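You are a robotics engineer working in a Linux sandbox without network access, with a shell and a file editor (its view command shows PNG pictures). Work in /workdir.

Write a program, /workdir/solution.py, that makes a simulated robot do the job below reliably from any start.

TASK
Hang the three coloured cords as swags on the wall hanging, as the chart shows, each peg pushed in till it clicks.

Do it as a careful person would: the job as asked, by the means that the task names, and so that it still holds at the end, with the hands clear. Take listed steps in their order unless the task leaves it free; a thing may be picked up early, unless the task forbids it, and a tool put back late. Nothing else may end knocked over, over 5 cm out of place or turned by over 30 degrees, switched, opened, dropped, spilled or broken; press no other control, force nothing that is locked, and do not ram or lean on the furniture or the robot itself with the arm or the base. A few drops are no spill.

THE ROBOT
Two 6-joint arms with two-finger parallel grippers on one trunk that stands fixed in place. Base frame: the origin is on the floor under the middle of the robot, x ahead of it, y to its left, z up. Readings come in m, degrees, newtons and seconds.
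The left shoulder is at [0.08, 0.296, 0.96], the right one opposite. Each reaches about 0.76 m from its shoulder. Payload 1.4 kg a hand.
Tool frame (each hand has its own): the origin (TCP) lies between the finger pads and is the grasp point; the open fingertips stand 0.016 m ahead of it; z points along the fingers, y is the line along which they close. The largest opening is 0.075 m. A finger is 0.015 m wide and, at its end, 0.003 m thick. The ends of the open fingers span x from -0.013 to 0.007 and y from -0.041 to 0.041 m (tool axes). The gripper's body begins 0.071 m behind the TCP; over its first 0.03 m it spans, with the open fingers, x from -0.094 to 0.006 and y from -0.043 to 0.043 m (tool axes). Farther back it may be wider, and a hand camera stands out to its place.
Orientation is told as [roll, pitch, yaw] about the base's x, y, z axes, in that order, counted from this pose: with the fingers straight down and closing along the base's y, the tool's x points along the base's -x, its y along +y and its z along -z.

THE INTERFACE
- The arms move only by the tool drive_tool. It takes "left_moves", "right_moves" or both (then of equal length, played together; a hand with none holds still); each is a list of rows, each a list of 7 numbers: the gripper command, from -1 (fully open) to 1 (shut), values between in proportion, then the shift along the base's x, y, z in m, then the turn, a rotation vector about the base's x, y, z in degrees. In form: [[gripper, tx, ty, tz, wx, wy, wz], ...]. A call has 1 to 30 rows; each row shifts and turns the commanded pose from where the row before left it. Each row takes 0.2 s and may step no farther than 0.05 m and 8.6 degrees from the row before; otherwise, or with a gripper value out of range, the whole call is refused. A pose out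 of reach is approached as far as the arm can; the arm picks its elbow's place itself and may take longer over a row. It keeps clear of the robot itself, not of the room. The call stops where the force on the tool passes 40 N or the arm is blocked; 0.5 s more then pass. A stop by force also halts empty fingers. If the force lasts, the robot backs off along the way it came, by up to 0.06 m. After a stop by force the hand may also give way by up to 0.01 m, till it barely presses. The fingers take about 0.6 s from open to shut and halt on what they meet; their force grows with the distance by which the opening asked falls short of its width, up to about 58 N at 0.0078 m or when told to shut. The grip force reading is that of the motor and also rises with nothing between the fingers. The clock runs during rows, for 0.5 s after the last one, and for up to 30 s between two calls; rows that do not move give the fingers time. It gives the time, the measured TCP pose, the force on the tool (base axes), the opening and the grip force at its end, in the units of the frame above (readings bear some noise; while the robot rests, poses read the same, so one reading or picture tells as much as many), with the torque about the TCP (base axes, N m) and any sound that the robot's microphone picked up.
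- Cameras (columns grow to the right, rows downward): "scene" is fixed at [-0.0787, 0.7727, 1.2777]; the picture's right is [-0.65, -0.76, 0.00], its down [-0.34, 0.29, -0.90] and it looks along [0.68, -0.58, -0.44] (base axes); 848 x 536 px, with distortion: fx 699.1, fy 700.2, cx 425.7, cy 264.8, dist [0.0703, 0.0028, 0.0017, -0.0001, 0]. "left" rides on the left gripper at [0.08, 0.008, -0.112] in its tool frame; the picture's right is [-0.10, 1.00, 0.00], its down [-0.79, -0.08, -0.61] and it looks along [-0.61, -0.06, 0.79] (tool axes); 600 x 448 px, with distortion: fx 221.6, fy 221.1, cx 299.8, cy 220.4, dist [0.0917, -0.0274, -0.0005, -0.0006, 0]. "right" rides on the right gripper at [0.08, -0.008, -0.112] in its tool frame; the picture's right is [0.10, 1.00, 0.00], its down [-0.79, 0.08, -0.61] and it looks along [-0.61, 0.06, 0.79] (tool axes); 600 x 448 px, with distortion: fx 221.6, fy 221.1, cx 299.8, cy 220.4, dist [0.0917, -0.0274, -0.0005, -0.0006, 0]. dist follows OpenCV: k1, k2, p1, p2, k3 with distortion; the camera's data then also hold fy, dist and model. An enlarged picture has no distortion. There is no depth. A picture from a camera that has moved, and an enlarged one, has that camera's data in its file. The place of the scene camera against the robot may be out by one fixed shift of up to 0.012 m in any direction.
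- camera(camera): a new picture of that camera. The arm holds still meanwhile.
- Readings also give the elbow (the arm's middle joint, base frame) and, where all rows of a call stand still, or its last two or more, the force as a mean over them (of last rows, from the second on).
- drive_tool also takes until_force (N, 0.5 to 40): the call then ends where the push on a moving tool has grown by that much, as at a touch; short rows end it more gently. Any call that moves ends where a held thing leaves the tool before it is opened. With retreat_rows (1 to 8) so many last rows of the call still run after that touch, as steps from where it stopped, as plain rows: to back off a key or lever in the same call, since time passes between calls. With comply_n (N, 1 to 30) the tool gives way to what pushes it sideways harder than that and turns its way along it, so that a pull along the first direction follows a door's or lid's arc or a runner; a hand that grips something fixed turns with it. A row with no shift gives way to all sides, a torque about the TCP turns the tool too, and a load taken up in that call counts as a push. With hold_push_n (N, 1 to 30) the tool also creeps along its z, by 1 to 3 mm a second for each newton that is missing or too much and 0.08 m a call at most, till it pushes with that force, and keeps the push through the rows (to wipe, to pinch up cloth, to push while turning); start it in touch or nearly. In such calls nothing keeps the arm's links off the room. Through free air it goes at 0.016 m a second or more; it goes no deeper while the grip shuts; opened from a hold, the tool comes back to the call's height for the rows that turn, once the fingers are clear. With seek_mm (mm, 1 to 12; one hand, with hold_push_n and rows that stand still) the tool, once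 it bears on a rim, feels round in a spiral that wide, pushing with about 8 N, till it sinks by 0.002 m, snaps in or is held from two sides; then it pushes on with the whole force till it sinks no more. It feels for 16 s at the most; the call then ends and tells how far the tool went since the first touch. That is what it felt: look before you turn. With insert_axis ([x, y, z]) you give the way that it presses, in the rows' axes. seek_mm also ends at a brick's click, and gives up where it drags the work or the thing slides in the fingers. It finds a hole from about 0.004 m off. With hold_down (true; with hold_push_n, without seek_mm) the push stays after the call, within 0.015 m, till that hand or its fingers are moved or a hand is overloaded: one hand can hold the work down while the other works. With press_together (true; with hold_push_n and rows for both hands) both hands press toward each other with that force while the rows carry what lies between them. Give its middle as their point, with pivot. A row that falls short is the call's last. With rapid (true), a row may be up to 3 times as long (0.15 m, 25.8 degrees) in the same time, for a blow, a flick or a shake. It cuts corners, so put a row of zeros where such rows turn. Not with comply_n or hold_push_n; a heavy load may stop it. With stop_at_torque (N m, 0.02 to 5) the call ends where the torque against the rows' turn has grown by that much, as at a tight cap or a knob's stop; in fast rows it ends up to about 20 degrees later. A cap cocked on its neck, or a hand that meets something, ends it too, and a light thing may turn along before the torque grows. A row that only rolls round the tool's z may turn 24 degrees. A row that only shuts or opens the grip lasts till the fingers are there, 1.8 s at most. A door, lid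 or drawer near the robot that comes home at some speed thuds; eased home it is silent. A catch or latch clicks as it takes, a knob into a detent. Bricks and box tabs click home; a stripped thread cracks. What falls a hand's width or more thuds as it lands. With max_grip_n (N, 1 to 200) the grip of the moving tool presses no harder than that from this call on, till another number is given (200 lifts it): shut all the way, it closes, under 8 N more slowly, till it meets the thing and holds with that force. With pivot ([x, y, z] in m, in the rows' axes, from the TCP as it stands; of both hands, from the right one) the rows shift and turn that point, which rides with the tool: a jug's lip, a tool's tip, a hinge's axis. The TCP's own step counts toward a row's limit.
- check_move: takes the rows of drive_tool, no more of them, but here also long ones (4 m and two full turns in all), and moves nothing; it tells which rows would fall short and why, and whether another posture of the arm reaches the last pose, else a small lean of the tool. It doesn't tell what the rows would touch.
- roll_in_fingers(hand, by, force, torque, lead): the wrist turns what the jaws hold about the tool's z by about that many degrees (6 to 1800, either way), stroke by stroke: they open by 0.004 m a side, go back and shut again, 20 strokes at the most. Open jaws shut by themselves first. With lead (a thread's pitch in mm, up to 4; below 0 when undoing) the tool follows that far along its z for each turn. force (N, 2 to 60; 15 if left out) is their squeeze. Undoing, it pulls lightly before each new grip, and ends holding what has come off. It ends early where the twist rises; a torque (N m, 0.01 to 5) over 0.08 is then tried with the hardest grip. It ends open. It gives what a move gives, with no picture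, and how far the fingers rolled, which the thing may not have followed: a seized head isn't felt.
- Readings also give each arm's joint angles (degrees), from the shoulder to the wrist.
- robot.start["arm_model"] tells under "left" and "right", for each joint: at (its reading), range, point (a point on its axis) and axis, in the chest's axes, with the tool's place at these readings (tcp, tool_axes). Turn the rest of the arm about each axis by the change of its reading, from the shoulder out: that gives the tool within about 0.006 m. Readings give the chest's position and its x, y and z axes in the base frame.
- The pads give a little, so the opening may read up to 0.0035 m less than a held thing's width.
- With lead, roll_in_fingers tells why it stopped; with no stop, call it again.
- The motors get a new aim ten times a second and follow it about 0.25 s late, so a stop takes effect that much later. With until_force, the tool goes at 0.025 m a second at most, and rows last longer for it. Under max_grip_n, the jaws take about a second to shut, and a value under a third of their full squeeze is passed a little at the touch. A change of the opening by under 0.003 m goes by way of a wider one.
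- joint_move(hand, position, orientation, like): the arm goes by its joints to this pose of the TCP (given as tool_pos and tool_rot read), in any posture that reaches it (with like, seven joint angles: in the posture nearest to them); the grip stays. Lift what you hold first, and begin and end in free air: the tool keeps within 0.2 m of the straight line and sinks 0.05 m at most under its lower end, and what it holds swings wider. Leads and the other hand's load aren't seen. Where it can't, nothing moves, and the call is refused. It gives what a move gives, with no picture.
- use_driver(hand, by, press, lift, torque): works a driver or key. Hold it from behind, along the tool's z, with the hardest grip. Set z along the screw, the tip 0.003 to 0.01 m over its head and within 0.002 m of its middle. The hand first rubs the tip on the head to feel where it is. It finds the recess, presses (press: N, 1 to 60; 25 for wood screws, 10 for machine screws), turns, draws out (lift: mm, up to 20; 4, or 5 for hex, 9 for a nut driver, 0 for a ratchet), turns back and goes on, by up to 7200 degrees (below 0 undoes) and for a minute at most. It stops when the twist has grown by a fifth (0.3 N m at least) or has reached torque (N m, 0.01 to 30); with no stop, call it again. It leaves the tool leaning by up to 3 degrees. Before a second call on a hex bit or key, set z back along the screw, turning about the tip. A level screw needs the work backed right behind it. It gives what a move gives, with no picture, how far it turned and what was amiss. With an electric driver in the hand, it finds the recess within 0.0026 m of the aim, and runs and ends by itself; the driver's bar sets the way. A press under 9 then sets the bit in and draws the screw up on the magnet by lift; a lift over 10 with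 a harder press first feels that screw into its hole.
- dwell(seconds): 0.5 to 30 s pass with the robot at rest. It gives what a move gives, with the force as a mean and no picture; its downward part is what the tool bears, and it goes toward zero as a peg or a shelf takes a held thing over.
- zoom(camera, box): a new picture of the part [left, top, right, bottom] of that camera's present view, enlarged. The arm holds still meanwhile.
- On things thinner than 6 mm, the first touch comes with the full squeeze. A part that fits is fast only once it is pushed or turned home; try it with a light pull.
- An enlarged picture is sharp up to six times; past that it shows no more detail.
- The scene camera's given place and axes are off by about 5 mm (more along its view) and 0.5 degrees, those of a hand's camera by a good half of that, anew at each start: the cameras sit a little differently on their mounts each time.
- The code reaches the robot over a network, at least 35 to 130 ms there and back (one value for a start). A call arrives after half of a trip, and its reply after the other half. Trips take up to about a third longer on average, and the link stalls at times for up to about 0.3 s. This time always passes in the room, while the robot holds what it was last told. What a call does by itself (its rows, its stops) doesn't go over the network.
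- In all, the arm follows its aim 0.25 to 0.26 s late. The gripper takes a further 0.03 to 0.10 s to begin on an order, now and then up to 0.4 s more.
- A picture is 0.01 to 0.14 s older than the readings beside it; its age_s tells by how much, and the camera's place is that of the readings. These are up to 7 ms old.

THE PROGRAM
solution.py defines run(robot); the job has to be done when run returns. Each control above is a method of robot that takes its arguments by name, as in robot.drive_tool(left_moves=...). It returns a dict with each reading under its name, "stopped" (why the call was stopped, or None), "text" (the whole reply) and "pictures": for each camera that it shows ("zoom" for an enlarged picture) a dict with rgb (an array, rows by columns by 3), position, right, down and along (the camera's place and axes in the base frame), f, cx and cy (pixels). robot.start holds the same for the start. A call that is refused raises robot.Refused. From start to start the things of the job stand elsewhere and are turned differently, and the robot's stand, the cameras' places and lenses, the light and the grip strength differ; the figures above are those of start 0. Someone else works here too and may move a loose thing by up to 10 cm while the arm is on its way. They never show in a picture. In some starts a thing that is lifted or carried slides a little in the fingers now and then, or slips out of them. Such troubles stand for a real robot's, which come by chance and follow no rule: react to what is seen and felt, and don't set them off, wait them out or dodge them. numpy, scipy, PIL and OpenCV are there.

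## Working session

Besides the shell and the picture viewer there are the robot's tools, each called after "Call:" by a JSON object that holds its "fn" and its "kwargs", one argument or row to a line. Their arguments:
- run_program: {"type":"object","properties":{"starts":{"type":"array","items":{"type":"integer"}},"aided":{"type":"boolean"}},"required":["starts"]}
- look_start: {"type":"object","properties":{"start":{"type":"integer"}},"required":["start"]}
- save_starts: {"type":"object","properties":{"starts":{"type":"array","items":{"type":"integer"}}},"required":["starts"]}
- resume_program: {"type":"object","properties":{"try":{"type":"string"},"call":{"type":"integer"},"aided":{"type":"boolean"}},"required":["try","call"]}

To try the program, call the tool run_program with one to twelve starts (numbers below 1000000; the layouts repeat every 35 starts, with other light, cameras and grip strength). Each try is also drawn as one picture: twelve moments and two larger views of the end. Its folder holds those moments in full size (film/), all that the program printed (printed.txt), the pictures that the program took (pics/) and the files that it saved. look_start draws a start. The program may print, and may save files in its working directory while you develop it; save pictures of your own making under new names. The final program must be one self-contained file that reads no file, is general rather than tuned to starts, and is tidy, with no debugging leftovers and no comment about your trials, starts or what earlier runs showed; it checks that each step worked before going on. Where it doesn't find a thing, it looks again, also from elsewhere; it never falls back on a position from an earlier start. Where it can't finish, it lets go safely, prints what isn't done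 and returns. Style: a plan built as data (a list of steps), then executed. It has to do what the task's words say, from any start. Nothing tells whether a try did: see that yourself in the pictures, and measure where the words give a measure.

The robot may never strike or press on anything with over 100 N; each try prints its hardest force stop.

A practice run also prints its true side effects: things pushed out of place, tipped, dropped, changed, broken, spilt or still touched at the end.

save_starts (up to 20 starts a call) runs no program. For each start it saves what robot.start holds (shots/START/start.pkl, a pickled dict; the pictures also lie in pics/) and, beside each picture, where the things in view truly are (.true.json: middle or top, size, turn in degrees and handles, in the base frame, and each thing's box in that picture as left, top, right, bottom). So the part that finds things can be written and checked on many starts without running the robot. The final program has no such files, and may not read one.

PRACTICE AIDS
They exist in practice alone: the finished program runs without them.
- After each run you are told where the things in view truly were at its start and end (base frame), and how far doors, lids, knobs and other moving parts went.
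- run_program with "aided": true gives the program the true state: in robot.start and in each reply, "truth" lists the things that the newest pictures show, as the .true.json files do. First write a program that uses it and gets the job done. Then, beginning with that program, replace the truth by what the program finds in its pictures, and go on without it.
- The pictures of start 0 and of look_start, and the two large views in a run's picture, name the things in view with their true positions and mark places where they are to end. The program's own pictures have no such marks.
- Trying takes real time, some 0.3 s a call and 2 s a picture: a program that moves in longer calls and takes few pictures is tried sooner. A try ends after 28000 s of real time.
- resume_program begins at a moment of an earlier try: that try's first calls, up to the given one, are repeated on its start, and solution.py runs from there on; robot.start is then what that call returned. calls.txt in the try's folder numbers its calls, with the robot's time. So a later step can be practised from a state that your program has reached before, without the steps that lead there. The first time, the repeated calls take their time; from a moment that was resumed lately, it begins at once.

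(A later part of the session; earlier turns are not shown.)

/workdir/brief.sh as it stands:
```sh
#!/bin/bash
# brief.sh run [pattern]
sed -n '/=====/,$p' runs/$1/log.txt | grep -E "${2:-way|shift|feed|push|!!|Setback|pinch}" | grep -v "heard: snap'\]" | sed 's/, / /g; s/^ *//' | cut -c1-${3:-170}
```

```bash
cd /workdir && cat src/h_bench.py
```

```text
# ---------------------------------------------------------------- what is known of the workplace

# A peg that lies on the table, and poses along its cord in the peg's own axes.
Sighting = namedtuple("Sighting", "peg trail")


class Bench:
    """Finds the hanging and the pegs, and moves the hands among them."""
    SAFE_HEIGHT = 0.125
    # Places to look for a cord, in the hanging's axes, and how steeply to look down at each.
    LOOKOUTS = ((-0.02, 0.31, 54), (0.05, -0.31, 52), (-0.08, 0.0, 58), (0.12, 0.26, 70), (-0.1, 0.33, 64),
                (-0.08, -0.3, 64), (0.18, -0.28, 66), (0.14, 0.0, 72), (0.03, -0.5, 56), (0.24, -0.33, 45))

    def __init__(self, robot):
        self.robot = robot
        self.arms = {side: Arm(robot, side) for side in ("left", "right")}
        self.stand = None
        self.stand_views = []
        self.seated = {}
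        self.hints = {}

    def hole(self, number):
        return self.stand @ Pose(HOLES[number - 1])

    def on_table(self, x, y):
        return self.stand.world([x, y, TABLE + PEG.RADIUS])

    # ---- moving

    def clearance(self, *poses, swags=False):
        """The least gap between the hand at those poses and the hanging with its pegs."""
        boxes = [((0, -BAR_END, TABLE), (0.046, BAR_END, BAR_TOP)), ((0, -FOOT_END, TABLE), (FOOT_DEPTH, FOOT_END, FOOT_TOP))]
        for y in (HOLES[number - 1, 1] for number in self.seated):
            boxes.append(((-0.11, y - 0.06, TABLE), (0, y + 0.06, 0.01)) if swags
                         else ((-0.045, y - 0.011, -0.011), (0, y + 0.011, 0.011)))
        balls = np.array([self.stand.local(pose.world(HAND_BALLS[:, :3])) for pose in poses])
        return min((gap_to_box(balls, box) - HAND_BALLS[:, 3]).min() for box in boxes)

    def gap_to_swags(self, *poses):
        """The least gap between the hand at those poses and the cords that hang; below 0 it bends them."""
        balls = np.array([self.stand.local(pose.world(HAND_BALLS[:, :3])) for pose in poses])
        angles, gaps = np.linspace(0, np.pi, 24), [np.inf]
        for a, b in combinations(self.seated, 2):
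            if self.seated[a] == self.seated[b]:
                middle, half = (HOLES[a - 1, 1] + HOLES[b - 1, 1]) / 2, abs(a - b) * HOLE_PITCH / 2
                swag = np.column_stack([-0.032 - (0.042 + half / 2) * np.sin(angles), middle + half * np.cos(angles),
                                        -0.025 * np.sin(angles)])
                gaps.append((length(balls[:, :, None] - swag).min(2) - HAND_BALLS[:, 3]).min())
        return min(gaps)

    def raised(self, arm, pose, height):
        return arm.drawn_in(pose.shifted(max(0, self.stand.p[2] + height - pose.p[2]) * UP))

    def travel(self, arm, pose):
        """Takes an empty hand to the pose, over the top of the hanging unless the way is free."""
        for other in self.arms.values():
            if other is not arm:
                self.park(other)
        self._fly(arm, pose)

    def _fly(self, arm, pose):
        now = arm.pose
        line = [now.nudged(now.step_to(pose) * share) for share in np.linspace(0.1, 1, 12)]
        if self.stand is None or self.clearance(*line, swags=True) > 0.02:
            way = [pose]
        else:
            way = [self.raised(arm, now, self.SAFE_HEIGHT), self.raised(arm, pose, self.SAFE_HEIGHT), pose]
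        try:
            arm.plan_glide(way)
        except Setback:
            middle = arm.stance(arm.bearing((now.p + pose.p) / 2), pitch=20 * DEG)
            way = [middle, pose] if self.stand is None else [
                self.raised(arm, now, self.SAFE_HEIGHT), middle, self.raised(arm, pose, self.SAFE_HEIGHT), pose]
        arm.glide(*way)

    def park(self, arm):
        pose = arm.stance(arm.outward * 40 * DEG, 0.13, 20 * DEG)
        if length(arm.pose.p - pose.p) > 0.05:
            self._fly(arm, pose)

    def vantage(self, arm, at, distance, slope, yaws):
        """A pose from which the hand's camera has a free view of that place, or None."""
        for yaw in yaws:
            for farther in (1, 1.2, 0.85):
                for above_fingers in (26, 16):
                    axes = hand_axes(yaw, (52 + above_fingers) * DEG - slope)
                    eye = at + farther * distance * (turn(yaw * UP) @ [-np.cos(slope), 0, np.sin(slope)])
                    pose = Pose(eye - axes @ arm.mount.p, axes)
                    if arm.reaches(pose, spare=0.015) and (self.stand is None or self.clearance(pose, swags=True) > 0.025):
                        return pose
        return None

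    # ---- the hanging

    def face_stand(self, arm, stand, aside=0.0, slope=36 * DEG):
        """Looks at the row of holes from the front, or as near to it as the arm gets."""
        yaw = stand.yaw + aside
        toward = np.clip(wrapped(arm.bearing(stand.p) - yaw), -40 * DEG, 40 * DEG)
        pose = (self.vantage(arm, stand.p, 0.29, slope, (yaw, yaw + toward / 2, yaw + toward))
                or self.vantage(arm, stand.p, 0.29, 55 * DEG, (yaw, yaw + toward / 2, yaw + toward)))
        if pose is None:
            return None
        arm.opening = OPEN
        self.travel(arm, pose)
        return arm.look(stand.p - 0.02 * UP, 1.35)

    def find_stand(self):
        for outward, arm, pitch in product((-15, 30, -50, 5, 65, -30), self.arms.values(), (38, 12)):
            self.travel(arm, arm.stance(arm.outward * outward * DEG, 0.09, pitch * DEG))
            view = arm.look(arm.pose.world([0.03, 0, 0.02]), 1.4)
            for _ in range(4):
                stand, count = find_hole_row(view) if view else (None, 0)
                if count == len(HOLES):
                    self.stand = Pose.level(stand.p, stand.yaw)
                    self.note_stand(arm, view, stand)
                    return
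                view = self.face_stand(arm, stand) if count else None
        raise Setback("the wall hanging is not to be seen")

    def note_stand(self, arm, view, guess):
        """Fits the hanging in a view, then all joint biases and its place to all views so far."""
        stand, holes = fit_stand(view, guess)
        if len(holes) < 6:
            return False
        self.stand_views.append((arm, arm.joints.copy(), view.camera.inverse() @ stand))
        arms, before = list(self.arms.values()), self.stand
        usual = np.array([1, 1, 1, 2, 2, 2]) * DEG

        def unpack(z):
            return dict(zip(arms, z[:12].reshape(2, 6) * usual)), Pose.level(before.p + 0.01 * z[12:15], before.yaw + DEG * z[15])

        def misses(z):
            biases, level = unpack(z)
            gaps = [level.step_to(one.chain.pose(joints + biases[one]) @ one.mount @ seen)
                    for one, joints, seen in self.stand_views]
            return np.r_[(np.array(gaps) / np.repeat([0.0025, 0.5 * DEG], 3)).ravel(), z[:12]]

        biases, self.stand = unpack(least_squares(misses, np.zeros(16), loss="soft_l1", f_scale=2, max_nfev=15).x)
        for one in arms:
            one.bias = biases[one]
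        return True

    def calibrate(self, side):
        """Learns where the camera sits on that hand, and how far the arm's readings are off."""
        arm, good, fingers_found = self.arms[side], 0, 0.0
        for aside, slope in ((0, 36), (22, 48), (-22, 28), (-10, 52), (12, 30), (0, 44)):
            view = self.face_stand(arm, self.stand, aside * DEG, slope * DEG)
            if view is not None:
                row, count = find_hole_row(view)
                if count == len(HOLES) or good:
                    good += self.note_stand(arm, view, row if count == len(HOLES) else self.stand)
            if good == 3:
                break
        if not good:
            return
        for y in sorted((0.1, -0.1, 0.28, -0.28), key=lambda y: length(self.on_table(0, y) - arm.pose.p)):
            place = self.stand.world([-0.13, y, 0.0])
            pose = Pose(place, hand_axes(arm.bearing(place), 5 * DEG))
            pose = pose if arm.reaches(pose, spare=0.015) else arm.drawn_in(pose.shifted(0.1 * UP))
            self.travel(arm, pose)
            view = arm.look(arm.pose.p, 4)
            tool, found = fit_fingers(view, arm.pose, arm.width)
            if found > max(fingers_found, 0.5):
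                arm.mount, fingers_found = tool.inverse() @ view.camera, found
            if found > 0.65:
                break
        arm.calibrated = True

    # ---- the pegs

    def examine(self, view, guess, colour, slack=0.006, swing=12 * DEG):
        """The pose of a peg near the guess, or None. Its cord has to be of the colour, if one is given."""
        away = guess.p - view.camera.p
        doubt = spread(axes_along(away), (0.03 * length(away), slack, slack), guess.R, (14 * DEG, 5 * DEG, swing))
        pose, quality = PEG.fit(view, guess, doubt)
        return pose if quality > PEG_QUALITY and colour in (None, self.colour_behind(view, pose)) else None

    @staticmethod
    def colour_behind(view, peg):
        return cord_colour(view, peg.world([(PEG.REAR - x, y, 0) for x in np.arange(0.003, 0.012, 0.001)
                                            for y in (-0.0015, 0, 0.0015)]))

    def is_loose(self, view, pose):
        """Whether what shows at that place is something else than a peg in its hole."""
        sight = unit(pose.p - view.camera.p)
        return all(length(np.cross(self.hole(n).world([-0.015, 0, 0]) - view.camera.p, sight)) > 0.016 for n in self.seated)

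    def survey(self, colour, at, slope):
        """The loose pegs of a colour that a hand's camera finds around that place."""
        arms = sorted(self.arms.values(), key=lambda arm: (not arm.calibrated, length(arm.pose.p - at) / 3
                                                           + length(arm.chain.points[0] - at)))
        for arm, steeper in product(arms, (0, 12, 24, -12)):
            pose = self.vantage(arm, at, 0.37, min(slope + steeper * DEG, 82 * DEG), (arm.bearing(at),))
            if pose is not None:
                break
        else:
            return []
        arm.opening = OPEN
        self.travel(arm, pose)
        table = TableMap(arm.look(at, 1.7), at, 0.3)
        likely = [(hue, guess) for hue, guess in table.likely_pegs() if self.is_loose(table.view, guess)]
        for hue, guess in likely[:4]:
            self.hints.setdefault(hue, guess.p)
        found = []
        for guess in [guess for hue, guess in likely if hue == colour][:4]:
            peg = self.examine(arm.look(guess.p, 6), guess, colour) if len(found) < self.loose_count(colour) else None
            if peg is not None and all(length(peg.p - other.peg.p) > 0.015 for other in found):
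                mapped = Pose.level(table.view.at_height(table.view.project(peg.p), at[2]), peg.yaw)
                trail = [mapped.inverse() @ spot for spot in table.follow_cord(mapped)]
                found.append(Sighting(Pose.level(peg.p, peg.yaw), trail))
        return found

    def loose_count(self, colour):
        return 2 - list(self.seated.values()).count(colour)

    def search(self, colour):
        """The loose pegs of a colour, looked for from one place after another."""
        lookouts = [(self.on_table(x, y), slope * DEG) for x, y, slope in self.LOOKOUTS]
        if colour in self.hints:
            hint = self.on_table(*self.stand.local(self.hints[colour])[:2])
            lookouts = [(hint, 56 * DEG)] + sorted(lookouts, key=lambda lookout: length(lookout[0] - hint))
        for at, slope in lookouts:
            found = self.survey(colour, at, slope)
            if found:
                self.hints[colour] = np.mean([seen.peg.world([-0.03, 0, 0]) for seen in found], axis=0)
                middle = self.on_table(*self.stand.local(self.hints[colour])[:2])
                if len(found) < self.loose_count(colour) or length(middle - at) > 0.12:
                    return max(self.survey(colour, middle, 60 * DEG), found, key=len)
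                return found
        raise Setback(f"no loose {colour} peg is to be seen")
```

```bash
cd /workdir && cat src/i_job.py; cat spy.py stub_full.py
```

```text
# ---------------------------------------------------------------- handling

Cord = namedtuple("Cord", "colour holes length")
CHART = (Cord("orange", (1, 4), 0.2), Cord("green", (5, 8), 0.2), Cord("yellow", (2, 7), 0.3))

HOVER = 0.055 * UP

# A way to hold a peg: how far the fingers lean forward, how far behind its middle, and how far turned.
Grip = namedtuple("Grip", "pitch behind about", defaults=(0.0095, 0.0))
WORKING_GRIPS = (Grip(40 * DEG), Grip(44 * DEG), Grip(47 * DEG), Grip(43 * DEG, 0.016),
                 Grip(31 * DEG, 0.012), Grip(22 * DEG, 0.015))
SHIFTING_GRIPS = [Grip(pitch * DEG, about=about * DEG)
                  for pitch, about in product((-20, 0, 20, 38, 47), (0, 180, 20, -20, 35, -35, 50, -50))]
LEANS = [Pose((0, 0, 0), turn([roll * DEG, 0, 0])) for roll in (0, 20, -20, 40, -40)]
FINGER_FRONT = 1e-3 * np.array([(-5, 0, 15.5), (-27, 0, -7.5)])


def note(*_):
    pass


def grip_on(peg, grip=WORKING_GRIPS[0]):
    """The tool's pose with its pads beside a lying peg's head and its fingertips just over the table."""
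    axes = hand_axes(peg.yaw + grip.about, grip.pitch)
    place = Pose.level(peg.p, peg.yaw).world([-grip.behind, 0, 0]) - axes @ [0, 0, 0.008]
    place[2] = peg.p[2] - PEG.RADIUS + 0.003 - (FINGER_OUTLINE @ axes[2]).min()
    return Pose(place, axes)


def hold_of(grip):
    """The peg's pose in the tool's axes that this grip should give."""
    return grip_on(Pose((0, 0, 0)), grip).inverse()


def room_ahead(held):
    """How far the fingers stay from the bar when a peg that is held so is home."""
    return PEG.SHOULDER - held.local(FINGER_FRONT)[:, 0].max()


def bringing(held, goal):
    """The tool's pose that puts the held peg's middle and axis at the goal's, with the jaws along the goal's y."""
    along = held.R[:, 0]
    up = unit(np.cross(along, [0, 1, 0]))
    up *= -np.sign(up[2])
    return goal @ Pose(held.p, np.column_stack([along, np.cross(up, along), up])).inverse()


def presenting(held, hole, depth, aside=0.0, above=0.0):
    """The tool's pose with the held peg's tip so deep in the hole."""
    return bringing(held, hole @ Pose([depth - PEG.TIP, aside, above]))


def inward(cord, number):
    """Whether the cord's other hole lies to the left (1) or to the right (-1) of this one."""
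    return np.sign(2 * number - sum(cord.holes))


class Job:
    """The steps of the work. Each raises Setback where it finds that it has not worked."""
    HOME = PEG.TIP - PEG.SHOULDER

    def __init__(self, robot):
        self.bench = Bench(robot)
        self.moved = None
        self.tried = Counter()
        self.hole_efforts, self.tail_efforts = {}, {}

    # ---- choosing

    def workers(self):
        return [arm for arm in self.bench.arms.values() if arm.calibrated]

    def free_holes(self, cord):
        return [number for number in cord.holes if number not in self.bench.seated]

    def hole_for(self, cord, seen):
        """The cords keep their bend, so they only hang well with the left end in the left hole."""
        free = self.free_holes(cord)
        if self.moved and self.moved[0] in free and length(self.moved[1] - seen.peg.p) < 0.035:
            return self.moved[0]
        return free[-1] if sum(spot.p[1] for spot in seen.trail) > 0 else free[0]

    def best_lean(self, arm, held, number):
        """How awkward it is to serve that hole with that hold, and the easiest turn of the hand about the pin."""
        ways = [(np.inf, None)]
        for rank, lean in enumerate(LEANS):
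            poses = [presenting(held, self.bench.hole(number) @ lean, *at) for at in ((-0.03, 0, 0.02), (-0.014, 0, -0.02), (0.03,))]
            strain = arm.strain(*poses)
            if strain is not None:
                ways.append((strain ** 4 + 0.1 * rank + 0.5 * (not arm.reaches(*poses, spare=0.015)), lean))
        return min(ways, key=lambda way: way[0])

    def tail_place(self, cord, first):
        """Where the cord's other peg is to lie while the first goes into that hole, in the hanging's axes."""
        side = inward(cord, first)
        x, y, yaw = (np.interp(cord.length, (0.2, 0.3), ends) for ends in ((-0.092, -0.1), (0.085, 0.12), (45, 30)))
        return Pose.level([x, HOLES[first - 1, 1] + side * y, TABLE + PEG.RADIUS], side * yaw * DEG)

    def laying_way(self, cord, first):
        """Poses of the held peg that let the hanging one touch down and tip over into its place."""
        tail = self.tail_place(cord, first)
        axes = turn(inward(cord, first) * 20 * DEG * UP) @ turn([0, -25 * DEG, 0])
        touch = Pose(tail.world([PEG.TIP, 0, cord.length + 0.048]) + 0.05 * axes[:, 0] * [1, 1, 0], axes)
        tipped = Pose.level(touch.p - 0.075 * tail.R[:, 0] - 0.11 * UP, touch.yaw)
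        return [self.bench.stand @ pose for pose in (touch.shifted(0.04 * UP), touch, tipped)]

    def effort(self, arm, tool):
        """How awkward it is to come down to that pose over the table; infinite where it can't be done."""
        way = [tool.shifted(up * HOVER) for up in np.linspace(0, 3, 12)]
        gap = self.bench.clearance(*way)
        strain = arm.strain(tool, tool.shifted(HOVER), tool.shifted(1.5 * HOVER)) if gap > 0.003 else None
        if strain is None:
            return np.inf
        return (strain ** 4 + 20 * max(0, 0.03 - gap) + 0.5 * (not arm.reaches(tool, spare=0.015))
                + min(0, self.bench.gap_to_swags(*way) / 0.012) ** 2)

    def hole_effort(self, arm, cord, number, grip, second):
        """How awkward it is to serve that hole with that grip, and the cord's other one if that is still to come."""
        key = (arm, number, grip, second)
        if key not in self.hole_efforts:
            effort = self.best_lean(arm, hold_of(grip), number)[0] + 0.15 * WORKING_GRIPS.index(grip)
            if np.isfinite(effort) and not second:
                lays = arm.reaches(*(bringing(hold_of(grip), pose) for pose in self.laying_way(cord, number)))
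                effort += self.tail_effort(cord, number) if lays else np.inf
            self.hole_efforts[key] = effort
        return self.hole_efforts[key]

    def tail_effort(self, cord, first):
        if first not in self.tail_efforts:
            tail = self.bench.stand @ self.tail_place(cord, first)
            self.tail_efforts[first] = np.mean([
                min(4, *(self.effort(arm, grip_on(Pose.level(tail.p, tail.yaw + off * DEG), grip))
                         + self.hole_effort(arm, cord, sum(cord.holes) - first, grip, True)
                         for arm, grip in product(self.workers(), WORKING_GRIPS))) for off in (-20, 0, 20)])
        return self.tail_efforts[first]

    # ---- taking a peg

    def choose(self, cord, ends):
        """The easiest way to take one of the ends. A way counts as harder each time it has failed."""
        second = len(self.free_holes(cord)) == 1
        ways = [(self.hole_effort(arm, cord, number, grip, second) + self.effort(arm, grip_on(seen.peg, grip))
                 + 0.3 * self.tried[arm, number] + 0.7 * self.tried[number, grip.behind], arm, number, seen.peg, grip)
                for (seen, number), arm, grip in product(ends, self.workers(), WORKING_GRIPS)]
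        return min(ways, key=lambda way: way[0])

    def take_peg(self, cord):
        """Grips a loose peg of the cord from behind. Returns the arm and the hole that it is for."""
        for _ in range(4):
            ends = [(seen, self.hole_for(cord, seen)) for seen in self.bench.search(cord.colour)]
            effort, arm, number, peg, grip = self.choose(cord, ends)
            note("way", round(effort, 2), arm.side, number, self.bench.stand.local(peg.p), round(peg.yaw / DEG), round(grip.pitch / DEG))
            if np.isfinite(effort):
                self.tried.update([(arm, number), (number, grip.behind)])
                self.grip(arm, cord, peg, grip)
                self.check_hold(arm)
                return arm, number
            self.rearrange(cord, *self.plan_shift(cord, ends))
        raise Setback(f"no {cord.colour} peg lies so that it can be taken")

    def grip(self, arm, cord, peg, grip):
        """Comes down on the peg, looking at it again on the way, and shuts the fingers on its head."""
        bench = self.bench
        arm.opening = OPEN
        bench.travel(arm, grip_on(peg, grip).shifted(HOVER))
        peg = bench.examine(arm.look(peg.p, 3), peg, cord.colour, 0.008, 6 * DEG)
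        if peg is None:
            raise Setback(f"the {cord.colour} peg is no longer where it was seen")
        for _ in range(3):
            tool = grip_on(peg, grip)
            arm.land(tool)
            note("landed", arm.pose.p - tool.p, arm.force / 1000)
            arm.settle(tool)
            view = arm.look(peg.p, 5)
            peg = bench.examine(view, peg, None, 0.003, 5 * DEG) or bench.examine(view, peg, cord.colour, 0.008, 15 * DEG) or peg
            ahead, aside, above = (arm.pose.p - grip_on(peg, grip).p) @ turn(peg.yaw * UP)
            note("grip miss", np.array([ahead, aside, above]), arm.force / 1000)
            if -0.004 < ahead < max(0.003, room_ahead(hold_of(grip)) - 0.002) and np.hypot(aside, above) < 0.0055:
                break
        arm.set_opening(0.0)
        if not -0.0035 < arm.width - 2 * PEG.RADIUS < 0.0035 + 0.03 * abs(np.sin(grip.about)):
            raise Setback(f"the fingers did not get the {cord.colour} peg")
        arm.held = arm.pose.inverse() @ peg
        arm.held.p[1] = 0
        arm.glide(arm.pose.shifted(0.03 * UP), speed=0.08)

    def pinch(self, arm, cord, tool):
        """Takes hold of the cord itself."""
        arm.opening = OPEN
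        self.bench.travel(arm, tool.shifted(HOVER))
        arm.land(tool.shifted(-0.006 * UP))
        arm.set_opening(0.0)
        note("pinch", arm.width, arm.force / 1000)
        if not 0.002 < arm.width < 0.009:
            raise Setback(f"the fingers did not get the {cord.colour} cord")

    def check_hold(self, arm):
        """Looks how the peg sits in the fingers."""
        guess = arm.pose @ arm.held
        view = arm.look(guess.p, 6)
        for wider in (1, 2.5):
            doubt = spread(guess.R, (0.004 * wider, 0.0015, 0.003 * wider), guess.R, np.array([3, 6, 2]) * wider * DEG)
            peg, quality = PEG.fit(view, guess, doubt, held=True)
            if quality > PEG_QUALITY:
                break
        else:
            raise Setback("the peg does not show between the fingers")
        arm.held = arm.pose.inverse() @ peg
        if room_ahead(arm.held) < 0:
            raise Setback("the peg sits too deep in the fingers")

    # ---- moving a peg that lies badly

    def resting_places(self, cord, peg, number):
        """Places on the table to which that peg could be shifted, the nearest first."""
        stand = self.bench.stand
        if len(self.free_holes(cord)) == 1:
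            tail = self.tail_place(cord, sum(cord.holes) - number)
            return [stand @ Pose.level(tail.p - [back, 0, 0], share * tail.yaw)
                    for share, back in product((0.5, 0, 1, -0.5, -1), (0, 0.02))]
        places = [Pose.level([*stand.world([x, y, 0])[:2], peg.p[2]], stand.yaw + yaw * DEG)
                  for x, y, yaw in product(np.arange(-0.07, 0.18, 0.04), np.arange(-0.38, 0.39, 0.04), range(-40, 41, 20))
                  if abs(y) > FOOT_END + 0.04 or (x < -0.05 and all(abs(y - HOLES[n - 1, 1]) > 0.07 for n in self.bench.seated))]
        return sorted(places, key=lambda place: self.distance(peg, place))

    @staticmethod
    def distance(peg, place):
        return length(place.p - peg.p) + 0.06 * abs(wrapped(place.yaw - peg.yaw))

    def plan_shift(self, cord, ends):
        """The least move that takes a peg to where an arm can grip it for its hole."""
        shifts, second = [], len(self.free_holes(cord)) == 1
        for seen, number in ends:
            takers = [(arm, min(WORKING_GRIPS, key=lambda grip: self.hole_effort(arm, cord, number, grip, second)))
                      for arm in self.workers()]
            takers = [(arm, grip) for arm, grip in takers if np.isfinite(self.hole_effort(arm, cord, number, grip, second))]
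            spots = [Pose((0, 0, 0))] + seen.trail[2:15:2]
            holds = [(self.effort(arm, grip_on(seen.peg @ spot, grip)) + 30 * length(spot.p) + 3 * np.sin(grip.about) ** 2,
                      arm, spot, grip) for arm, spot, grip in product(self.workers(), spots, SHIFTING_GRIPS)]
            holds = sorted((hold for hold in holds if np.isfinite(hold[0])), key=lambda hold: hold[0])[:20]
            places = (place for place in self.resting_places(cord, seen.peg, number)
                      if any(all(self.effort(arm, grip_on(place @ Pose.level([0.015, 0, 0], off * DEG), grip)) < 1
                                 for off in (-15, 15)) for arm, grip in takers))
            for place in islice(places, 8):
                shifts += [(effort + self.effort(arm, grip_on(place @ spot, grip)) + 10 * self.distance(seen.peg, place),
                            arm, number, seen.peg, place, spot, grip) for effort, arm, spot, grip in holds]
        best = min(shifts, key=lambda shift: shift[0], default=[np.inf])
        if not np.isfinite(best[0]):
            raise Setback(f"the {cord.colour} cord lies where no hand gets at it")
        return best[1:]

    def rearrange(self, cord, arm, number, peg, place, spot, grip):
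        """Shifts a peg over the table, by its head or by a spot of the cord behind it."""
        stand = self.bench.stand
        note("shift", arm.side, number, stand.local(peg.p), round(peg.yaw / DEG), stand.local(place.p), round(place.yaw / DEG), spot.p, round(grip.pitch / DEG), round(grip.about / DEG))
        start, end = (grip_on(pose @ spot, grip) for pose in (peg, place))
        if length(spot.p):
            self.pinch(arm, cord, start)
        else:
            self.grip(arm, cord, peg, grip)
        self.moved, self.bench.hints[cord.colour] = (number, place.p), place.p
        bearing = arm.bearing(place.p)
        yaws = [bearing + wrapped((pose @ spot).yaw + grip.about - bearing) for pose in (peg, place)]
        way = [Pose(at, hand_axes(yaw, grip.pitch)) for at, yaw in zip(np.linspace(start.p, end.p, 9), np.linspace(*yaws, 9))]
        for height in (0.025, 0.08, 0.16):
            if self.bench.clearance(*(pose.shifted(height * UP) for pose in way)) > 0.003:
                break
        arm.glide(*(pose.shifted(height * UP) for pose in way), speed=0.08)
        arm.land(end)
        self.let_go(arm)

    # ---- carrying

    def carry_cord(self, arm, cord, number, lean):
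        """Lifts the cord clear, takes it round the hanging's end and lays its other peg ready."""
        stand = self.bench.stand
        over, *down = self.laying_way(cord, number)
        peg, end = stand.inverse() @ arm.pose @ arm.held, stand.inverse() @ over
        past = np.sign(peg.p[1]) * max(abs(peg.p[1]), FOOT_END + 0.06) if peg.p[0] > -0.02 else peg.p[1]
        way = []
        for place in stand.world([(peg.p[0], past, end.p[2]), (end.p[0], past, end.p[2])]):
            askew = wrapped(arm.bearing(place) - over.yaw)
            easier = turn((askew - np.clip(askew, -30 * DEG, 30 * DEG)) * UP)
            way.append(arm.drawn_in(bringing(arm.held, Pose(place, easier @ over.R))))
        way.append(arm.drawn_in(bringing(arm.held, over)))
        arm.glide(self.bench.raised(arm, arm.pose, 0.06), way[0], speed=0.1, easing=5)
        arm.glide(*way[1:], speed=0.1, easing=6)
        arm.glide(*(bringing(arm.held, pose) for pose in down), presenting(arm.held, self.bench.hole(number) @ lean, -0.02),
                  speed=0.07, easing=3)

    def carry_end(self, arm, number, lean):
        """Lifts the second peg over the swags to its hole."""
        hole, peg = self.bench.hole(number), arm.pose @ arm.held
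        lifted = Pose.level([*peg.p[:2], hole.p[2] + 0.02], peg.yaw + wrapped(hole.yaw - peg.yaw) / 2)
        arm.glide(arm.drawn_in(bringing(arm.held, lifted)), presenting(arm.held, hole @ lean, -0.03, 0, 0.02), speed=0.1)

    # ---- pushing in

    def line_up(self, arm, hole, lean):
        """Holds the peg just under its hole, where the camera sees both. Returns the hole's pose."""
        seen = None
        for aside, above in ((0, -0.015), (0, -0.024), (0.009, -0.02), (-0.009, -0.02), (0, -0.015)):
            tool = presenting(arm.held, hole @ lean, -0.014, *((0, -0.012) if seen else (aside, above)))
            arm.glide(tool, speed=0.1)
            arm.settle(tool, rounds=1)
            self.check_hold(arm)
            seen = find_hole(arm.look(hole.p, 3), hole)
            note("hole", seen and hole.local(seen.p))
            hole = seen or hole
            if seen and abs((hole @ lean).local((arm.pose @ arm.held).world([PEG.TIP, 0, 0]))[1]) < 0.003:
                break
        if seen is None:
            raise Setback("the hole is not to be seen")
        return hole

    def push(self, arm, hole):
        """Feeds the pin into the hole and pushes ever harder. Returns whether it clicked, and how deep it got."""
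        clicks, tip = arm.clicks, arm.held.world([PEG.TIP, 0, 0])

        def at():
            return hole.local(arm.pose.world(tip))

        def press(force, ahead=0.002):
            pose = presenting(arm.held, hole, min(at()[0], self.HOME + 0.004) + ahead)
            return arm.press(pose, tip, force * hole.R[:, 0], 0.15 * (force > 8))

        arm.glide(presenting(arm.held, hole, -0.014), speed=0.05)
        arm.glide(presenting(arm.held, hole, -0.01), speed=0.02)
        trace = [at()]
        for due in at()[0] + 0.003 * np.arange(1, 9):
            arm.nudge(hole.R @ [0.003, *np.clip(-0.5 * at()[1:], -0.002, 0.002)])
            trace.append(at())
            if not due - 0.004 < at()[0] < 0.007:
                break
        note("feed", *trace)
        trace = []
        for force in (3, 5, 7, 9, 11, 13, 15):
            before, had_clicked = at()[0], arm.clicks > clicks
            stopped = press(force)
            trace += [force, round(at()[0] * 1000, 1), "*" * (arm.clicks > clicks)]
            on_the_rim = force > 3 and at()[0] < min(before + 0.0012, 0.008)
            if stopped or had_clicked or on_the_rim:
                break
        press(0, ahead=-0.003)
        note("push", *trace, "relaxed", at())
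        return arm.clicks > clicks, at()[0]

    def seat(self, arm, cord, number, lean):
        hole = self.bench.hole(number)
        for aside, above in ((0, 0), (0, 0), (0, 0.002), (0, -0.002), (0.002, 0), (-0.002, 0)):
            hole = self.line_up(arm, hole, lean)
            clicked, depth = self.push(arm, hole @ lean @ Pose([0, aside, above]))
            if clicked:
                self.bench.seated[number] = cord.colour
                self.let_go(arm, (hole @ lean).R @ [-0.02, 0, 0.03])
                return
            hole = hole @ Pose([np.clip(depth + 0.002, -0.006, 0.004), 0, 0])
            arm.glide(presenting(arm.held, hole @ lean, -0.02), speed=0.03)
        raise Setback(f"the {cord.colour} peg does not click into hole {number}")

    def let_go(self, arm, away=0.0):
        arm.held = None
        arm.set_opening(max(AJAR, arm.width + 0.008))
        arm.glide(arm.pose.shifted(away), arm.pose.shifted(away + HOVER), speed=0.1)

    # ---- after a setback

    def put_down(self, arm):
        """Lays the held peg on the table, as near as may be to where it is."""
        stand = self.bench.stand
        peg = stand.inverse() @ arm.pose @ arm.held
        spots = [peg.p[:2]] if abs(peg.p[1]) > FOOT_END + 0.02 or peg.p[2] < TABLE + 0.06 else []
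        spots += [(-0.11, peg.p[1] * share) for share in ((0, 0.5, 1) if len(self.bench.seated) == 5 else (0.8, 1))]
        for spot in spots:
            place = Pose.level(self.bench.on_table(*spot), stand.yaw + peg.yaw)
            tool = bringing(arm.held, place)
            if not 0.66 < -tool.R[2, 2]:
                tool = grip_on(place).shifted(0.005 * UP)
            if np.isfinite(self.effort(arm, tool)):
                if peg.p[2] > -0.03 and -0.06 < peg.p[0] < 0:
                    arm.glide(arm.pose.shifted(-0.03 * stand.R[:, 0]), speed=0.03)
                arm.land(tool)
                return

    def recover(self):
        """Frees the hands, so that a step can begin afresh."""
        for arm in self.bench.arms.values():
            is_low = self.bench.stand and arm.pose.p[2] < self.bench.stand.p[2] - 0.06
            actions = [self.put_down] if arm.held and arm.width > 0.002 else []
            for action in actions + ([self.let_go] if arm.opening == 0 or is_low else []):
                with suppress(Setback, self.bench.robot.Refused):
                    action(arm)

    # ---- the steps

    def hang_end(self, cord):
        if not self.free_holes(cord):
            return
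        arm, number = self.take_peg(cord)
        lean = self.best_lean(arm, arm.held, number)[1]
        if lean is None:
            raise Setback("the peg sits askew in the fingers")
        try:
            if len(self.free_holes(cord)) == 2:
                self.carry_cord(arm, cord, number, lean)
            else:
                self.carry_end(arm, number, lean)
            self.seat(arm, cord, number, lean)
        finally:
            self.bench.hints[cord.colour] = arm.pose.p - 0.04 * self.bench.stand.R[:, 0]
        self.bench.hints[cord.colour] = self.bench.stand.world(self.tail_place(cord, number).p)

    def check_swags(self):
        """Looks at every peg in its hole, and hangs an end again that has come out."""
        bench = self.bench
        arm = min(self.workers(), key=lambda arm: length(arm.chain.points[0] - bench.stand.p))
        if bench.face_stand(arm, bench.stand, slope=45 * DEG) is None:
            raise Setback("no hand gets a view of the swags")
        for number, colour in list(bench.seated.items()):
            view = arm.look(bench.hole(number).p, 5)
            if find_hole(view, bench.hole(number)) and not bench.examine(view, bench.hole(number) @ Pose([-PEG.SHOULDER, 0, 0]), colour):
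                del bench.seated[number]
        for cord in CHART:
            for _ in self.free_holes(cord):
                self.hang_end(cord)

    def clear_hands(self):
        for arm in self.bench.arms.values():
            self.bench.park(arm)


# ---------------------------------------------------------------- the plan

Step = namedtuple("Step", "name action arguments tries")


def build_plan(job):
    plan = [Step("find the wall hanging", job.bench.find_stand, (), 2)]
    plan += [Step(f"calibrate the {side} arm", job.bench.calibrate, (side,), 2) for side in job.bench.arms]
    plan += [Step(f"hang the {end} end of the {cord.colour} cord", job.hang_end, (cord,), 6)
             for cord in CHART for end in ("first", "second")]
    return plan + [Step("check the swags", job.check_swags, (), 2), Step("clear the hands", job.clear_hands, (), 2)]


def carry_out(job, step):
    """Returns whether the step has worked within its tries."""
    for _ in range(step.tries):
        try:
            step.action(*step.arguments)
            return True
        except (Setback, job.bench.robot.Refused) as trouble:
            print(f"{step.name}: {trouble}")
            job.recover()
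    return False


def run(robot):
    job = Job(robot)
    plan = build_plan(job)
    undone = [step.name for step in plan if not ((job.bench.stand or step is plan[0]) and carry_out(job, step))]
    print("Not done: " + "; ".join(undone) if undone else "All three swags hang, and every peg has clicked.")
"""development only: logs"""
import numpy as np, builtins, pickle, os, time
np.set_printoptions(precision=4,suppress=True,linewidth=200)
_f=open('log.txt','a')
def log(*a): builtins.print(*a,file=_f,flush=True)
def mm(v): return np.round(np.asarray(v)*1000,1).tolist()
def dg(v): return np.round(np.degrees(v),1).tolist()
class Spy:
    def __init__(s,r): s.r=r; s.start=r.start; s.Refused=r.Refused; s.n=0; s.truth=r.start.get('truth',[]); s.clock=0
    def __getattr__(s,k):
        def f(**a):
            s.n+=1; r=getattr(s.r,k)(**a); s.clock=r.get('clock',s.clock)
            if k in('zoom','camera'): s.truth=r.get('truth',[])
            else:
                ex=[l for l in r['text'].split('\n') if not l.startswith(('left_','right_','chest','clock','left joints','right joints','stops so far'))]
                if ex: log('   !!',s.n,k,ex)
            return r
        return f
    def pegs(s,c): return [(t['centre'],t['yaw']+90,t['tilt']) for t in s.truth if t['name']==c+' cord peg']
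def hook(lib,robot):
    """wrap the library's functions so that each logs, and keep the views"""
    os.makedirs('views',exist_ok=True); t0=time.time()
    def P(p): return None if p is None else (mm(p.p),dg([p.yaw,np.arcsin(p.R[2,0])]))
    def wrap(owner,name,after):
        f=getattr(owner,name)
        def g(*a,**k):
            r=f(*a,**k)
            try: after(r,*a,**k)
            except Exception as e: log('hook error',name,repr(e))
            return r
        setattr(owner,name,g)
    calls=[]
    def keep(kind,v,*a):
        calls.append((kind,getattr(v,'n',0),a)); pickle.dump(calls,open('views/calls.pkl','wb'))
    def look(v,arm,at,zoom):
        import cv2
        v.n=robot.n; cv2.imwrite(f'views/{v.n:03d}.png',v.rgb[:,:,::-1].astype(np.uint8))
        pickle.dump(dict(p=v.camera.p,R=v.camera.R,f=v.f,c=v.centre,truth=robot.truth,side=arm.side,zoom=zoom,at=at),open(f'views/{v.n:03d}.pkl','wb'))
    wrap(lib.Arm,'look',look)
    wrap(lib,'find_hole_row',lambda r,v:(log(v.n,'row',r[1],P(r[0])),keep('row',v,r)))
    wrap(lib,'fit_stand',lambda r,v,p,*a,**k:(log(v.n,'stand',r[0] and (mm(p.local(r[0].p)),dg(lib.turn_between(p.R,r[0].R)@p.R)),''.join(map(str,r[1]))),keep('stand',v,r,p)))
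    wrap(lib,'fit_fingers',lambda r,v,t,w:(log(v.n,'fingers',mm(t.local(r[0].p)),round(r[1],2)),keep('fingers',v,r,t,w)))
    def fit(r,s,v,p,d,held=False):
        T=[t for t in robot.truth if 'peg' in t['name']]; e=''
        if T: t=min(T,key=lambda t:np.linalg.norm(t['centre']-r[0].p)); e=('truth',t['name'][0],mm(r[0].p-t['centre']),t['yaw']+90,t['tilt'])
        log(v.n,'held' if held else 'peg',P(r[0]),'moved',mm(p.local(r[0].p)),dg(lib.turn_between(p.R,r[0].R)@p.R),'q',round(r[1],2),lib.Bench.colour_behind(v,r[0]),*e); keep('peg',v,r,p,d,held)
    wrap(lib.PegShape,'fit',fit)
    wrap(lib.TableMap,'likely_pegs',lambda r,t:(log(t.view.n,'likely',[((c or '-')[0],*np.rint(p.p[:2]*1000).astype(int).tolist()) for c,p in r]),keep('likely',t.view,r,t.corner,len(t.brown))))
    wrap(lib.Bench,'calibrate',lambda r,b,side:log('calibrated',side,b.arms[side].calibrated,dg(b.arms[side].bias),P(b.stand),'t',robot.clock,round(time.time()-t0)))
    lib.note=lambda *a:log('  ',robot.n,f'{robot.clock:.0f}s',*[mm(x) if isinstance(x,np.ndarray) else x for x in a])
    lib.print=lambda *a:(log('   !! PRINT',robot.n,*a),builtins.print(str(a[0])[:110]))
    co=lib.carry_out
    lib.carry_out=lambda j,s:(log('=====' if 'end of' in s.name else '--',s.name),co(j,s))[1]
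    return wrap
import sys; sys.path.insert(0,'/workdir')
import lib, traceback
from spy import *
def run(robot):
    robot=Spy(robot); hook(lib,robot)
    try: lib.run(robot)
    except Exception: log('!! CRASH',traceback.format_exc()); print('CRASH')
```

```bash
cd /workdir && ./brief.sh 020_start43 '=====|way|shift|!!|short|landed|grip miss' 220 | tail -32; echo; ./brief.sh 020_start75 '=====|way|shift|!!|short|push' 200 | head -40
```

```text
===== hang the first end of the orange cord
25 36s way 0.03 left 1 [-82.9 369.9 -91.7] 33 40
29 44s landed [0.3 0.5 1.3] [-0.2 0.0 -0.5]
30 44s grip miss [-0.0 0.1 1.4] [-0.2 0.0 -0.5]
===== hang the second end of the orange cord
60 94s way 0.05 left 4 [-98.1 68.4 -92.9] -62 40
64 102s landed [1.1 0.3 0.5] [0.0 -0.2 1.0]
65 102s grip miss [-1.4 1.6 1.3] [0.0 -0.2 1.0]
===== hang the first end of the green cord
97 144s way 0.15 right 8 [119.7 -396.1 -102.9] 23 40
101 154s landed [0.5 0.1 3.8] [-1.2 0.6 0.1]
103 155s grip miss [-0.6 -0.5 1.5] [-0.2 0.2 -0.4]
===== hang the second end of the green cord
135 210s way 0.25 right 5 [-71.3 -42.9 -92.5] 63 40
140 223s landed [0.9 -0.8 2.4] [-0.1 0.0 0.7]
143 225s grip miss [0.4 -0.7 1.3] [-0.5 0.7 0.1]
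===== hang the first end of the yellow cord
178 265s way 1.47 left 2 [-65.5 -161.0 -99.5] -12 47
182 277s short [17.7 -9.8 25.1] [48.8 37.6 121.5 -24.4 117.4 24.2] [48.8 39.4 122.3 -21.7 115.1 24.4] [0.8 1.1 5.0]
!! PRINT 182 hang the first end of the yellow cord: the left arm fell short of [0.39 0.   0.75]
183 280s short [-17.0 9.6 -27.1] [46.0 6.7 107.2 50.1 90.3 -2.1] [44.6 5.2 103.5 49.9 89.5 -1.6] [0.7 0.0 -0.1]
!! PRINT 183 hang the first end of the yellow cord: the left arm fell short of [0.3  0.06 0.97]
187 281s way 0.27 left 7 [-89.1 -289.5 -89.8] -11 40
191 290s landed [1.4 0.2 6.0] [-0.6 0.1 0.7]
194 293s grip miss [0.1 1.5 0.1] [0.0 -2.2 -1.3]
===== hang the second end of the yellow cord
226 347s way 0.81 left 2 [-99.5 -5.3 -91.9] 24 43
230 355s landed [0.1 -0.6 3.6] [-0.4 -0.3 0.4]
233 358s grip miss [-2.2 -0.2 1.3] [0.5 -0.1 0.4]
!! 256 drive_tool ['stopped in row 9 (left hand): the arm was blocked; the commanded pose is now the measured one']
!! PRINT 286 All three swags hang and every peg has clicked.

===== hang the first end of the orange cord
25 37s way 0.02 left 1 [-71.2 251.4 -93.0] -37 40
57 88s push 3 11.5  5 14.7  7 16.7  9 21.5 * 11 22.4 * relaxed [19.4 -1.1 0.5]
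===== hang the second end of the orange cord
62 93s way 0.58 left 4 [-97.9 84.0 -92.0] -87 40
93 138s push 3 12.4  5 14.7  7 16.4  9 21.2 * 11 21.9 * relaxed [18.8 0.0 0.5]
===== hang the first end of the green cord
109 151s way inf left 5 [166.3 -176.8 -100.4] -39 40
109 151s shift right 8 [114.1 -243.4 -98.8] -39 [130.0 -260.0 -98.8] -1 [0.0 0.0 0.0] 20 35
126 178s way 0.45 right 8 [125.7 -260.4 -97.8] -21 40
160 235s push 3 9.1  5 12.4  7 15.2  9 18.8  11 21.3 * 13 21.9 * relaxed [17.4 1.8 -0.5]
===== hang the second end of the green cord
165 241s way 0.56 right 5 [-103.0 -78.8 -93.5] 95 40
!! PRINT 175 hang the second end of the green cord: the peg sits too deep in the fingers
182 264s way 1.57 right 5 [-97.4 -90.4 -95.1] 106 22
!! PRINT 192 hang the second end of the green cord: the peg sits too deep in the fingers
199 288s way inf left 5 [-89.9 -99.1 -92.6] 110 40
199 288s shift right 5 [-89.9 -99.1 -92.6] 110 [-92.0 -69.0 -94.5] 44 [0.0 0.0 0.0] 20 0
219 322s way 2.26 right 5 [-124.1 -122.0 -94.9] 131 31
!! PRINT 229 hang the second end of the green cord: the peg sits too deep in the fingers
236 346s way 2.89 right 5 [-101.6 -95.7 -93.8] 102 22
!! PRINT 238 hang the second end of the green cord: the green peg is no longer where it was seen
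241 354s way 3.9 right 5 [-92.9 -90.9 -95.5] 92 22
!! PRINT 251 hang the second end of the green cord: the peg sits too deep in the fingers
265 380s way inf left 5 [-89.7 -99.7 -94.0] 88 40
265 380s shift right 5 [-89.7 -99.7 -94.0] 88 [-112.0 -69.0 -94.5] 44 [0.0 0.0 0.0] 0 0
!! PRINT 312 hang the second end of the green cord: no loose green peg is to be seen
===== hang the first end of the yellow cord
316 443s way 0.12 right 7 [62.6 -409.6 -98.3] 23 40
351 504s push 3 9.5  5 11.1  7 15.1  9 17.2  11 21.9 * 13 22.5 * relaxed [18.3 1.6 -0.4]
===== hang the second end of the yellow cord
356 509s way 0.15 right 2 [-119.4 -23.4 -95.1] 23 40
388 553s push 3 10.1  5 11.6  7 16.3  9 19.1  11 24.5 * 13 25.4 * relaxed [17.9 2.2 -0.6]
401 567s way inf left 5 [-98.8 -85.7 -90.0] 93 40
401 567s shift right 5 [-98.8 -85.7 -90.0] 93 [-112.0 -69.0 -94.5] 44 [0.0 0.0 0.0] 47 -20
!! 410 drive_tool ['stopped in row 1 (right hand): the force on the tool passed its limit at 40 N (the readings are from after the stop); the commanded pose is now the measured one']
414 594s short [24.6 -4.0 19.2] [49.1 34.4 137.5 -40.4 110.9 15.3] [50.5 35.6 137.5 -36.8 107.0 16.2] [4.3 -2.9 3.8]
!! PRINT 414 check the swags: the right arm fell short of [ 0.35 -0.02  0.74]
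418 601s short [-25.9 -0.2 -23.4] [46.6 26.8 128.4 -7.6 95.8 12.5] [45.6 24.3 127.9 -9.7 99.7 12.0] [0.4 -0.3 -0.7]
429 612s way inf left 5 [-95.6 -94.8 -89.2] 88 40
```

```bash
cd /workdir && ls runs/020_start75/views/*.png | sed 's/.*\///' | tr '\n' ' ' | cut -c1-900; echo; cat mont.py | head -20; sed -n '/second end of the green/,/first end of the yellow/p' runs/020_start75/log.txt | head -22 | sed 's/, / /g' | cut -c1-200
```

```text
003.png 005.png 007.png 009.png 011.png 014.png 016.png 018.png 020.png 023.png 024.png 025.png 027.png 031.png 034.png 040.png 041.png 061.png 062.png 064.png 069.png 072.png 076.png 077.png 097.png 098.png 101.png 102.png 103.png 104.png 105.png 107.png 108.png 109.png 111.png 115.png 124.png 125.png 126.png 128.png 133.png 136.png 142.png 143.png 164.png 165.png 167.png 172.png 175.png 181.png 182.png 184.png 189.png 192.png 198.png 199.png 201.png 205.png 209.png 218.png 219.png 221.png 226.png 229.png 235.png 236.png 238.png 240.png 241.png 243.png 248.png 251.png 257.png 258.png 260.png 261.png 263.png 264.png 265.png 267.png 272.png 281.png 282.png 283.png 284.png 286.png 287.png 288.png 290.png 291.png 292.png 293.png 295.png 296.png 297.png 299.png 302.png 304.png 306.png 307.png 310.png 312.png 314.png 315.png 316.png 318.png 323.png 326.png 333.png 334.png 355.png 356.png 358.

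import cv2,numpy as np,sys
def mont(ims,cols,out,scale=1.0,labels=None):
    ims=[cv2.resize(i,None,fx=scale,fy=scale,interpolation=cv2.INTER_AREA) if scale!=1 else i.copy() for i in ims]
    h=max(i.shape[0] for i in ims); w=max(i.shape[1] for i in ims)
    rows=(len(ims)+cols-1)//cols
    M=np.zeros((rows*h,cols*w,3),np.uint8)
    for k,i in enumerate(ims):
        if i.ndim==2: i=cv2.cvtColor(i,cv2.COLOR_GRAY2BGR)
        if labels: cv2.putText(i,str(labels[k]),(4,16),0,0.55,(0,0,255),2)
        M[k//cols*h:k//cols*h+i.shape[0],k%cols*w:k%cols*w+i.shape[1]]=i
    cv2.imwrite(out,M)
if __name__=='__main__':
    out,cols,scale=sys.argv[1],int(sys.argv[2]),float(sys.argv[3])
    fs=sys.argv[4:]
    ims=[cv2.imread(f) for f in fs]
    if 'shots' not in fs[0]: ims=[cv2.resize(i,None,fx=min(600/i.shape[1],448/i.shape[0]),fy=min(600/i.shape[1],448/i.shape[0]),interpolation=cv2.INTER_AREA) for i in ims]
    mont(ims,cols,out,scale,[f.split('/')[-1][:-4] if 'shots' not in f else f.split('/')[1] for f in fs])
===== hang the second end of the green cord
164 likely [('g' 365 -24) ('o' 471 -156) ('o' 480 -39) ('o' 471 -85) ('o' 443 201) ('o' 291 172) ('o' 474 -129) ('g' 548 -73) ('o' 472 177) ('o' 446 290) ('o' 550 173) ('o' 299 276) ('o' 287 133) ('g'
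165 peg ([367.8 -25.7 728.2] [94.5 -13.7]) moved [-3.0 -1.6 1.0] [9.0 11.8 -33.9] q 0.48 green truth g [5.8 -3.7 -3.8] 109.0 66
   165 241s way 0.56 right 5 [-103.0 -78.8 -93.5] 95 40
167 peg ([368.6 -25.8 724.0] [90.9 -19.5]) moved [-0.1 -0.9 -4.2] [5.5 19.3 -4.5] q 0.54 green truth g [5.6 -2.8 -8.0] 108.0 69
   169 249s landed [1.0 1.6 3.2] [0.2 0.0 0.5]
172 peg ([371.7 -34.0 719.1] [97.2 -14.1]) moved [-6.2 -3.6 -7.1] [0.2 -4.7 6.5] q 0.3 green truth g [1.7 -4.0 -10.9] 82.0 90
172 peg ([372.2 -35.9 717.8] [96.6 -20.1]) moved [-7.5 -4.2 -8.9] [-2.3 1.1 5.3] q 0.28 green truth g [2.2 -5.9 -12.2] 82.0 90
   172 251s grip miss [1.0 -0.4 0.3] [-0.6 1.0 1.2]
175 held ([366.2 -24.8 749.6] [88.3 -8.0]) moved [1.7 1.0 0.1] [0.3 -11.9 -1.7] q 0.27 orange truth g [5.2 10.2 -8.4] 88.0 95
175 held ([367.5 -41.2 752.3] [91.1 5.8]) moved [-14.7 -0.2 -2.8] [-5.3 -25.5 1.2] q 0.63 green truth g [6.5 -6.2 -5.7] 88.0 95
   !! PRINT 175 hang the second end of the green cord: the peg sits too deep in the fingers
181 likely [('y' 471 -232) ('g' 370 -37) ('o' 465 195) ('o' 471 -79) ('o' 293 186) ('o' 469 -156) ('g' 556 -68) ('o' 473 -134) ('o' 481 -30) ('o' 442 236) ('o' 491 155) ('o' 287 75) ('o' 285 -29)]
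182 peg ([373.2 -37.4 726.6] [105.8 -15.9]) moved [-2.5 -1.8 -0.6] [5.8 15.1 -30.2] q 0.52 green truth g [6.2 -5.4 -5.4] 123.0 67
   182 264s way 1.57 right 5 [-97.4 -90.4 -95.1] 106 22
184 peg ([373.8 -40.5 724.7] [99.9 -13.5]) moved [-3.1 0.2 -1.9] [0.9 13.5 -5.9] q 0.53 green truth g [6.8 -6.5 -6.3] 115.0 75
   186 272s landed [1.0 2.0 3.8] [-0.1 0.7 1.1]
189 peg ([382.3 -55.0 722.7] [82.8 -7.8]) moved [-14.9 -5.8 -5.6] [5.2 -6.0 -16.7] q 0.42 green truth g [5.3 -12.0 -7.3] 80.0 90
189 peg ([383.2 -40.3 716.8] [86.8 -13.4]) moved [0.5 -9.3 -8.0] [0.4 0.1 -12.7] q 0.32 orange truth g [6.2 2.7 -13.2] 80.0 90
   189 275s grip miss [0.4 0.4 0.5] [-0.1 0.8 0.7]
192 held ([370.8 -46.5 746.9] [102.1 -10.9]) moved [-3.0 0.7 -5.4] [-1.8 -2.9 1.9] q 0.28 orange truth g [3.8 5.5 -10.1] 102.0 89
192 held ([373.5 -58.5 751.4] [99.5 -0.3]) moved [-16.0 0.2 -3.9] [0.2 -13.6 -0.5] q 0.58 green truth g [6.5 -6.5 -5.6] 102.0 89
```

```bash
cd /workdir/runs/020_start75/views && python3 /workdir/mont.py /workdir/v/m.png 3 0.66 107.png 164.png 165.png 167.png 172.png 175.png
```

```text
(no output)
```

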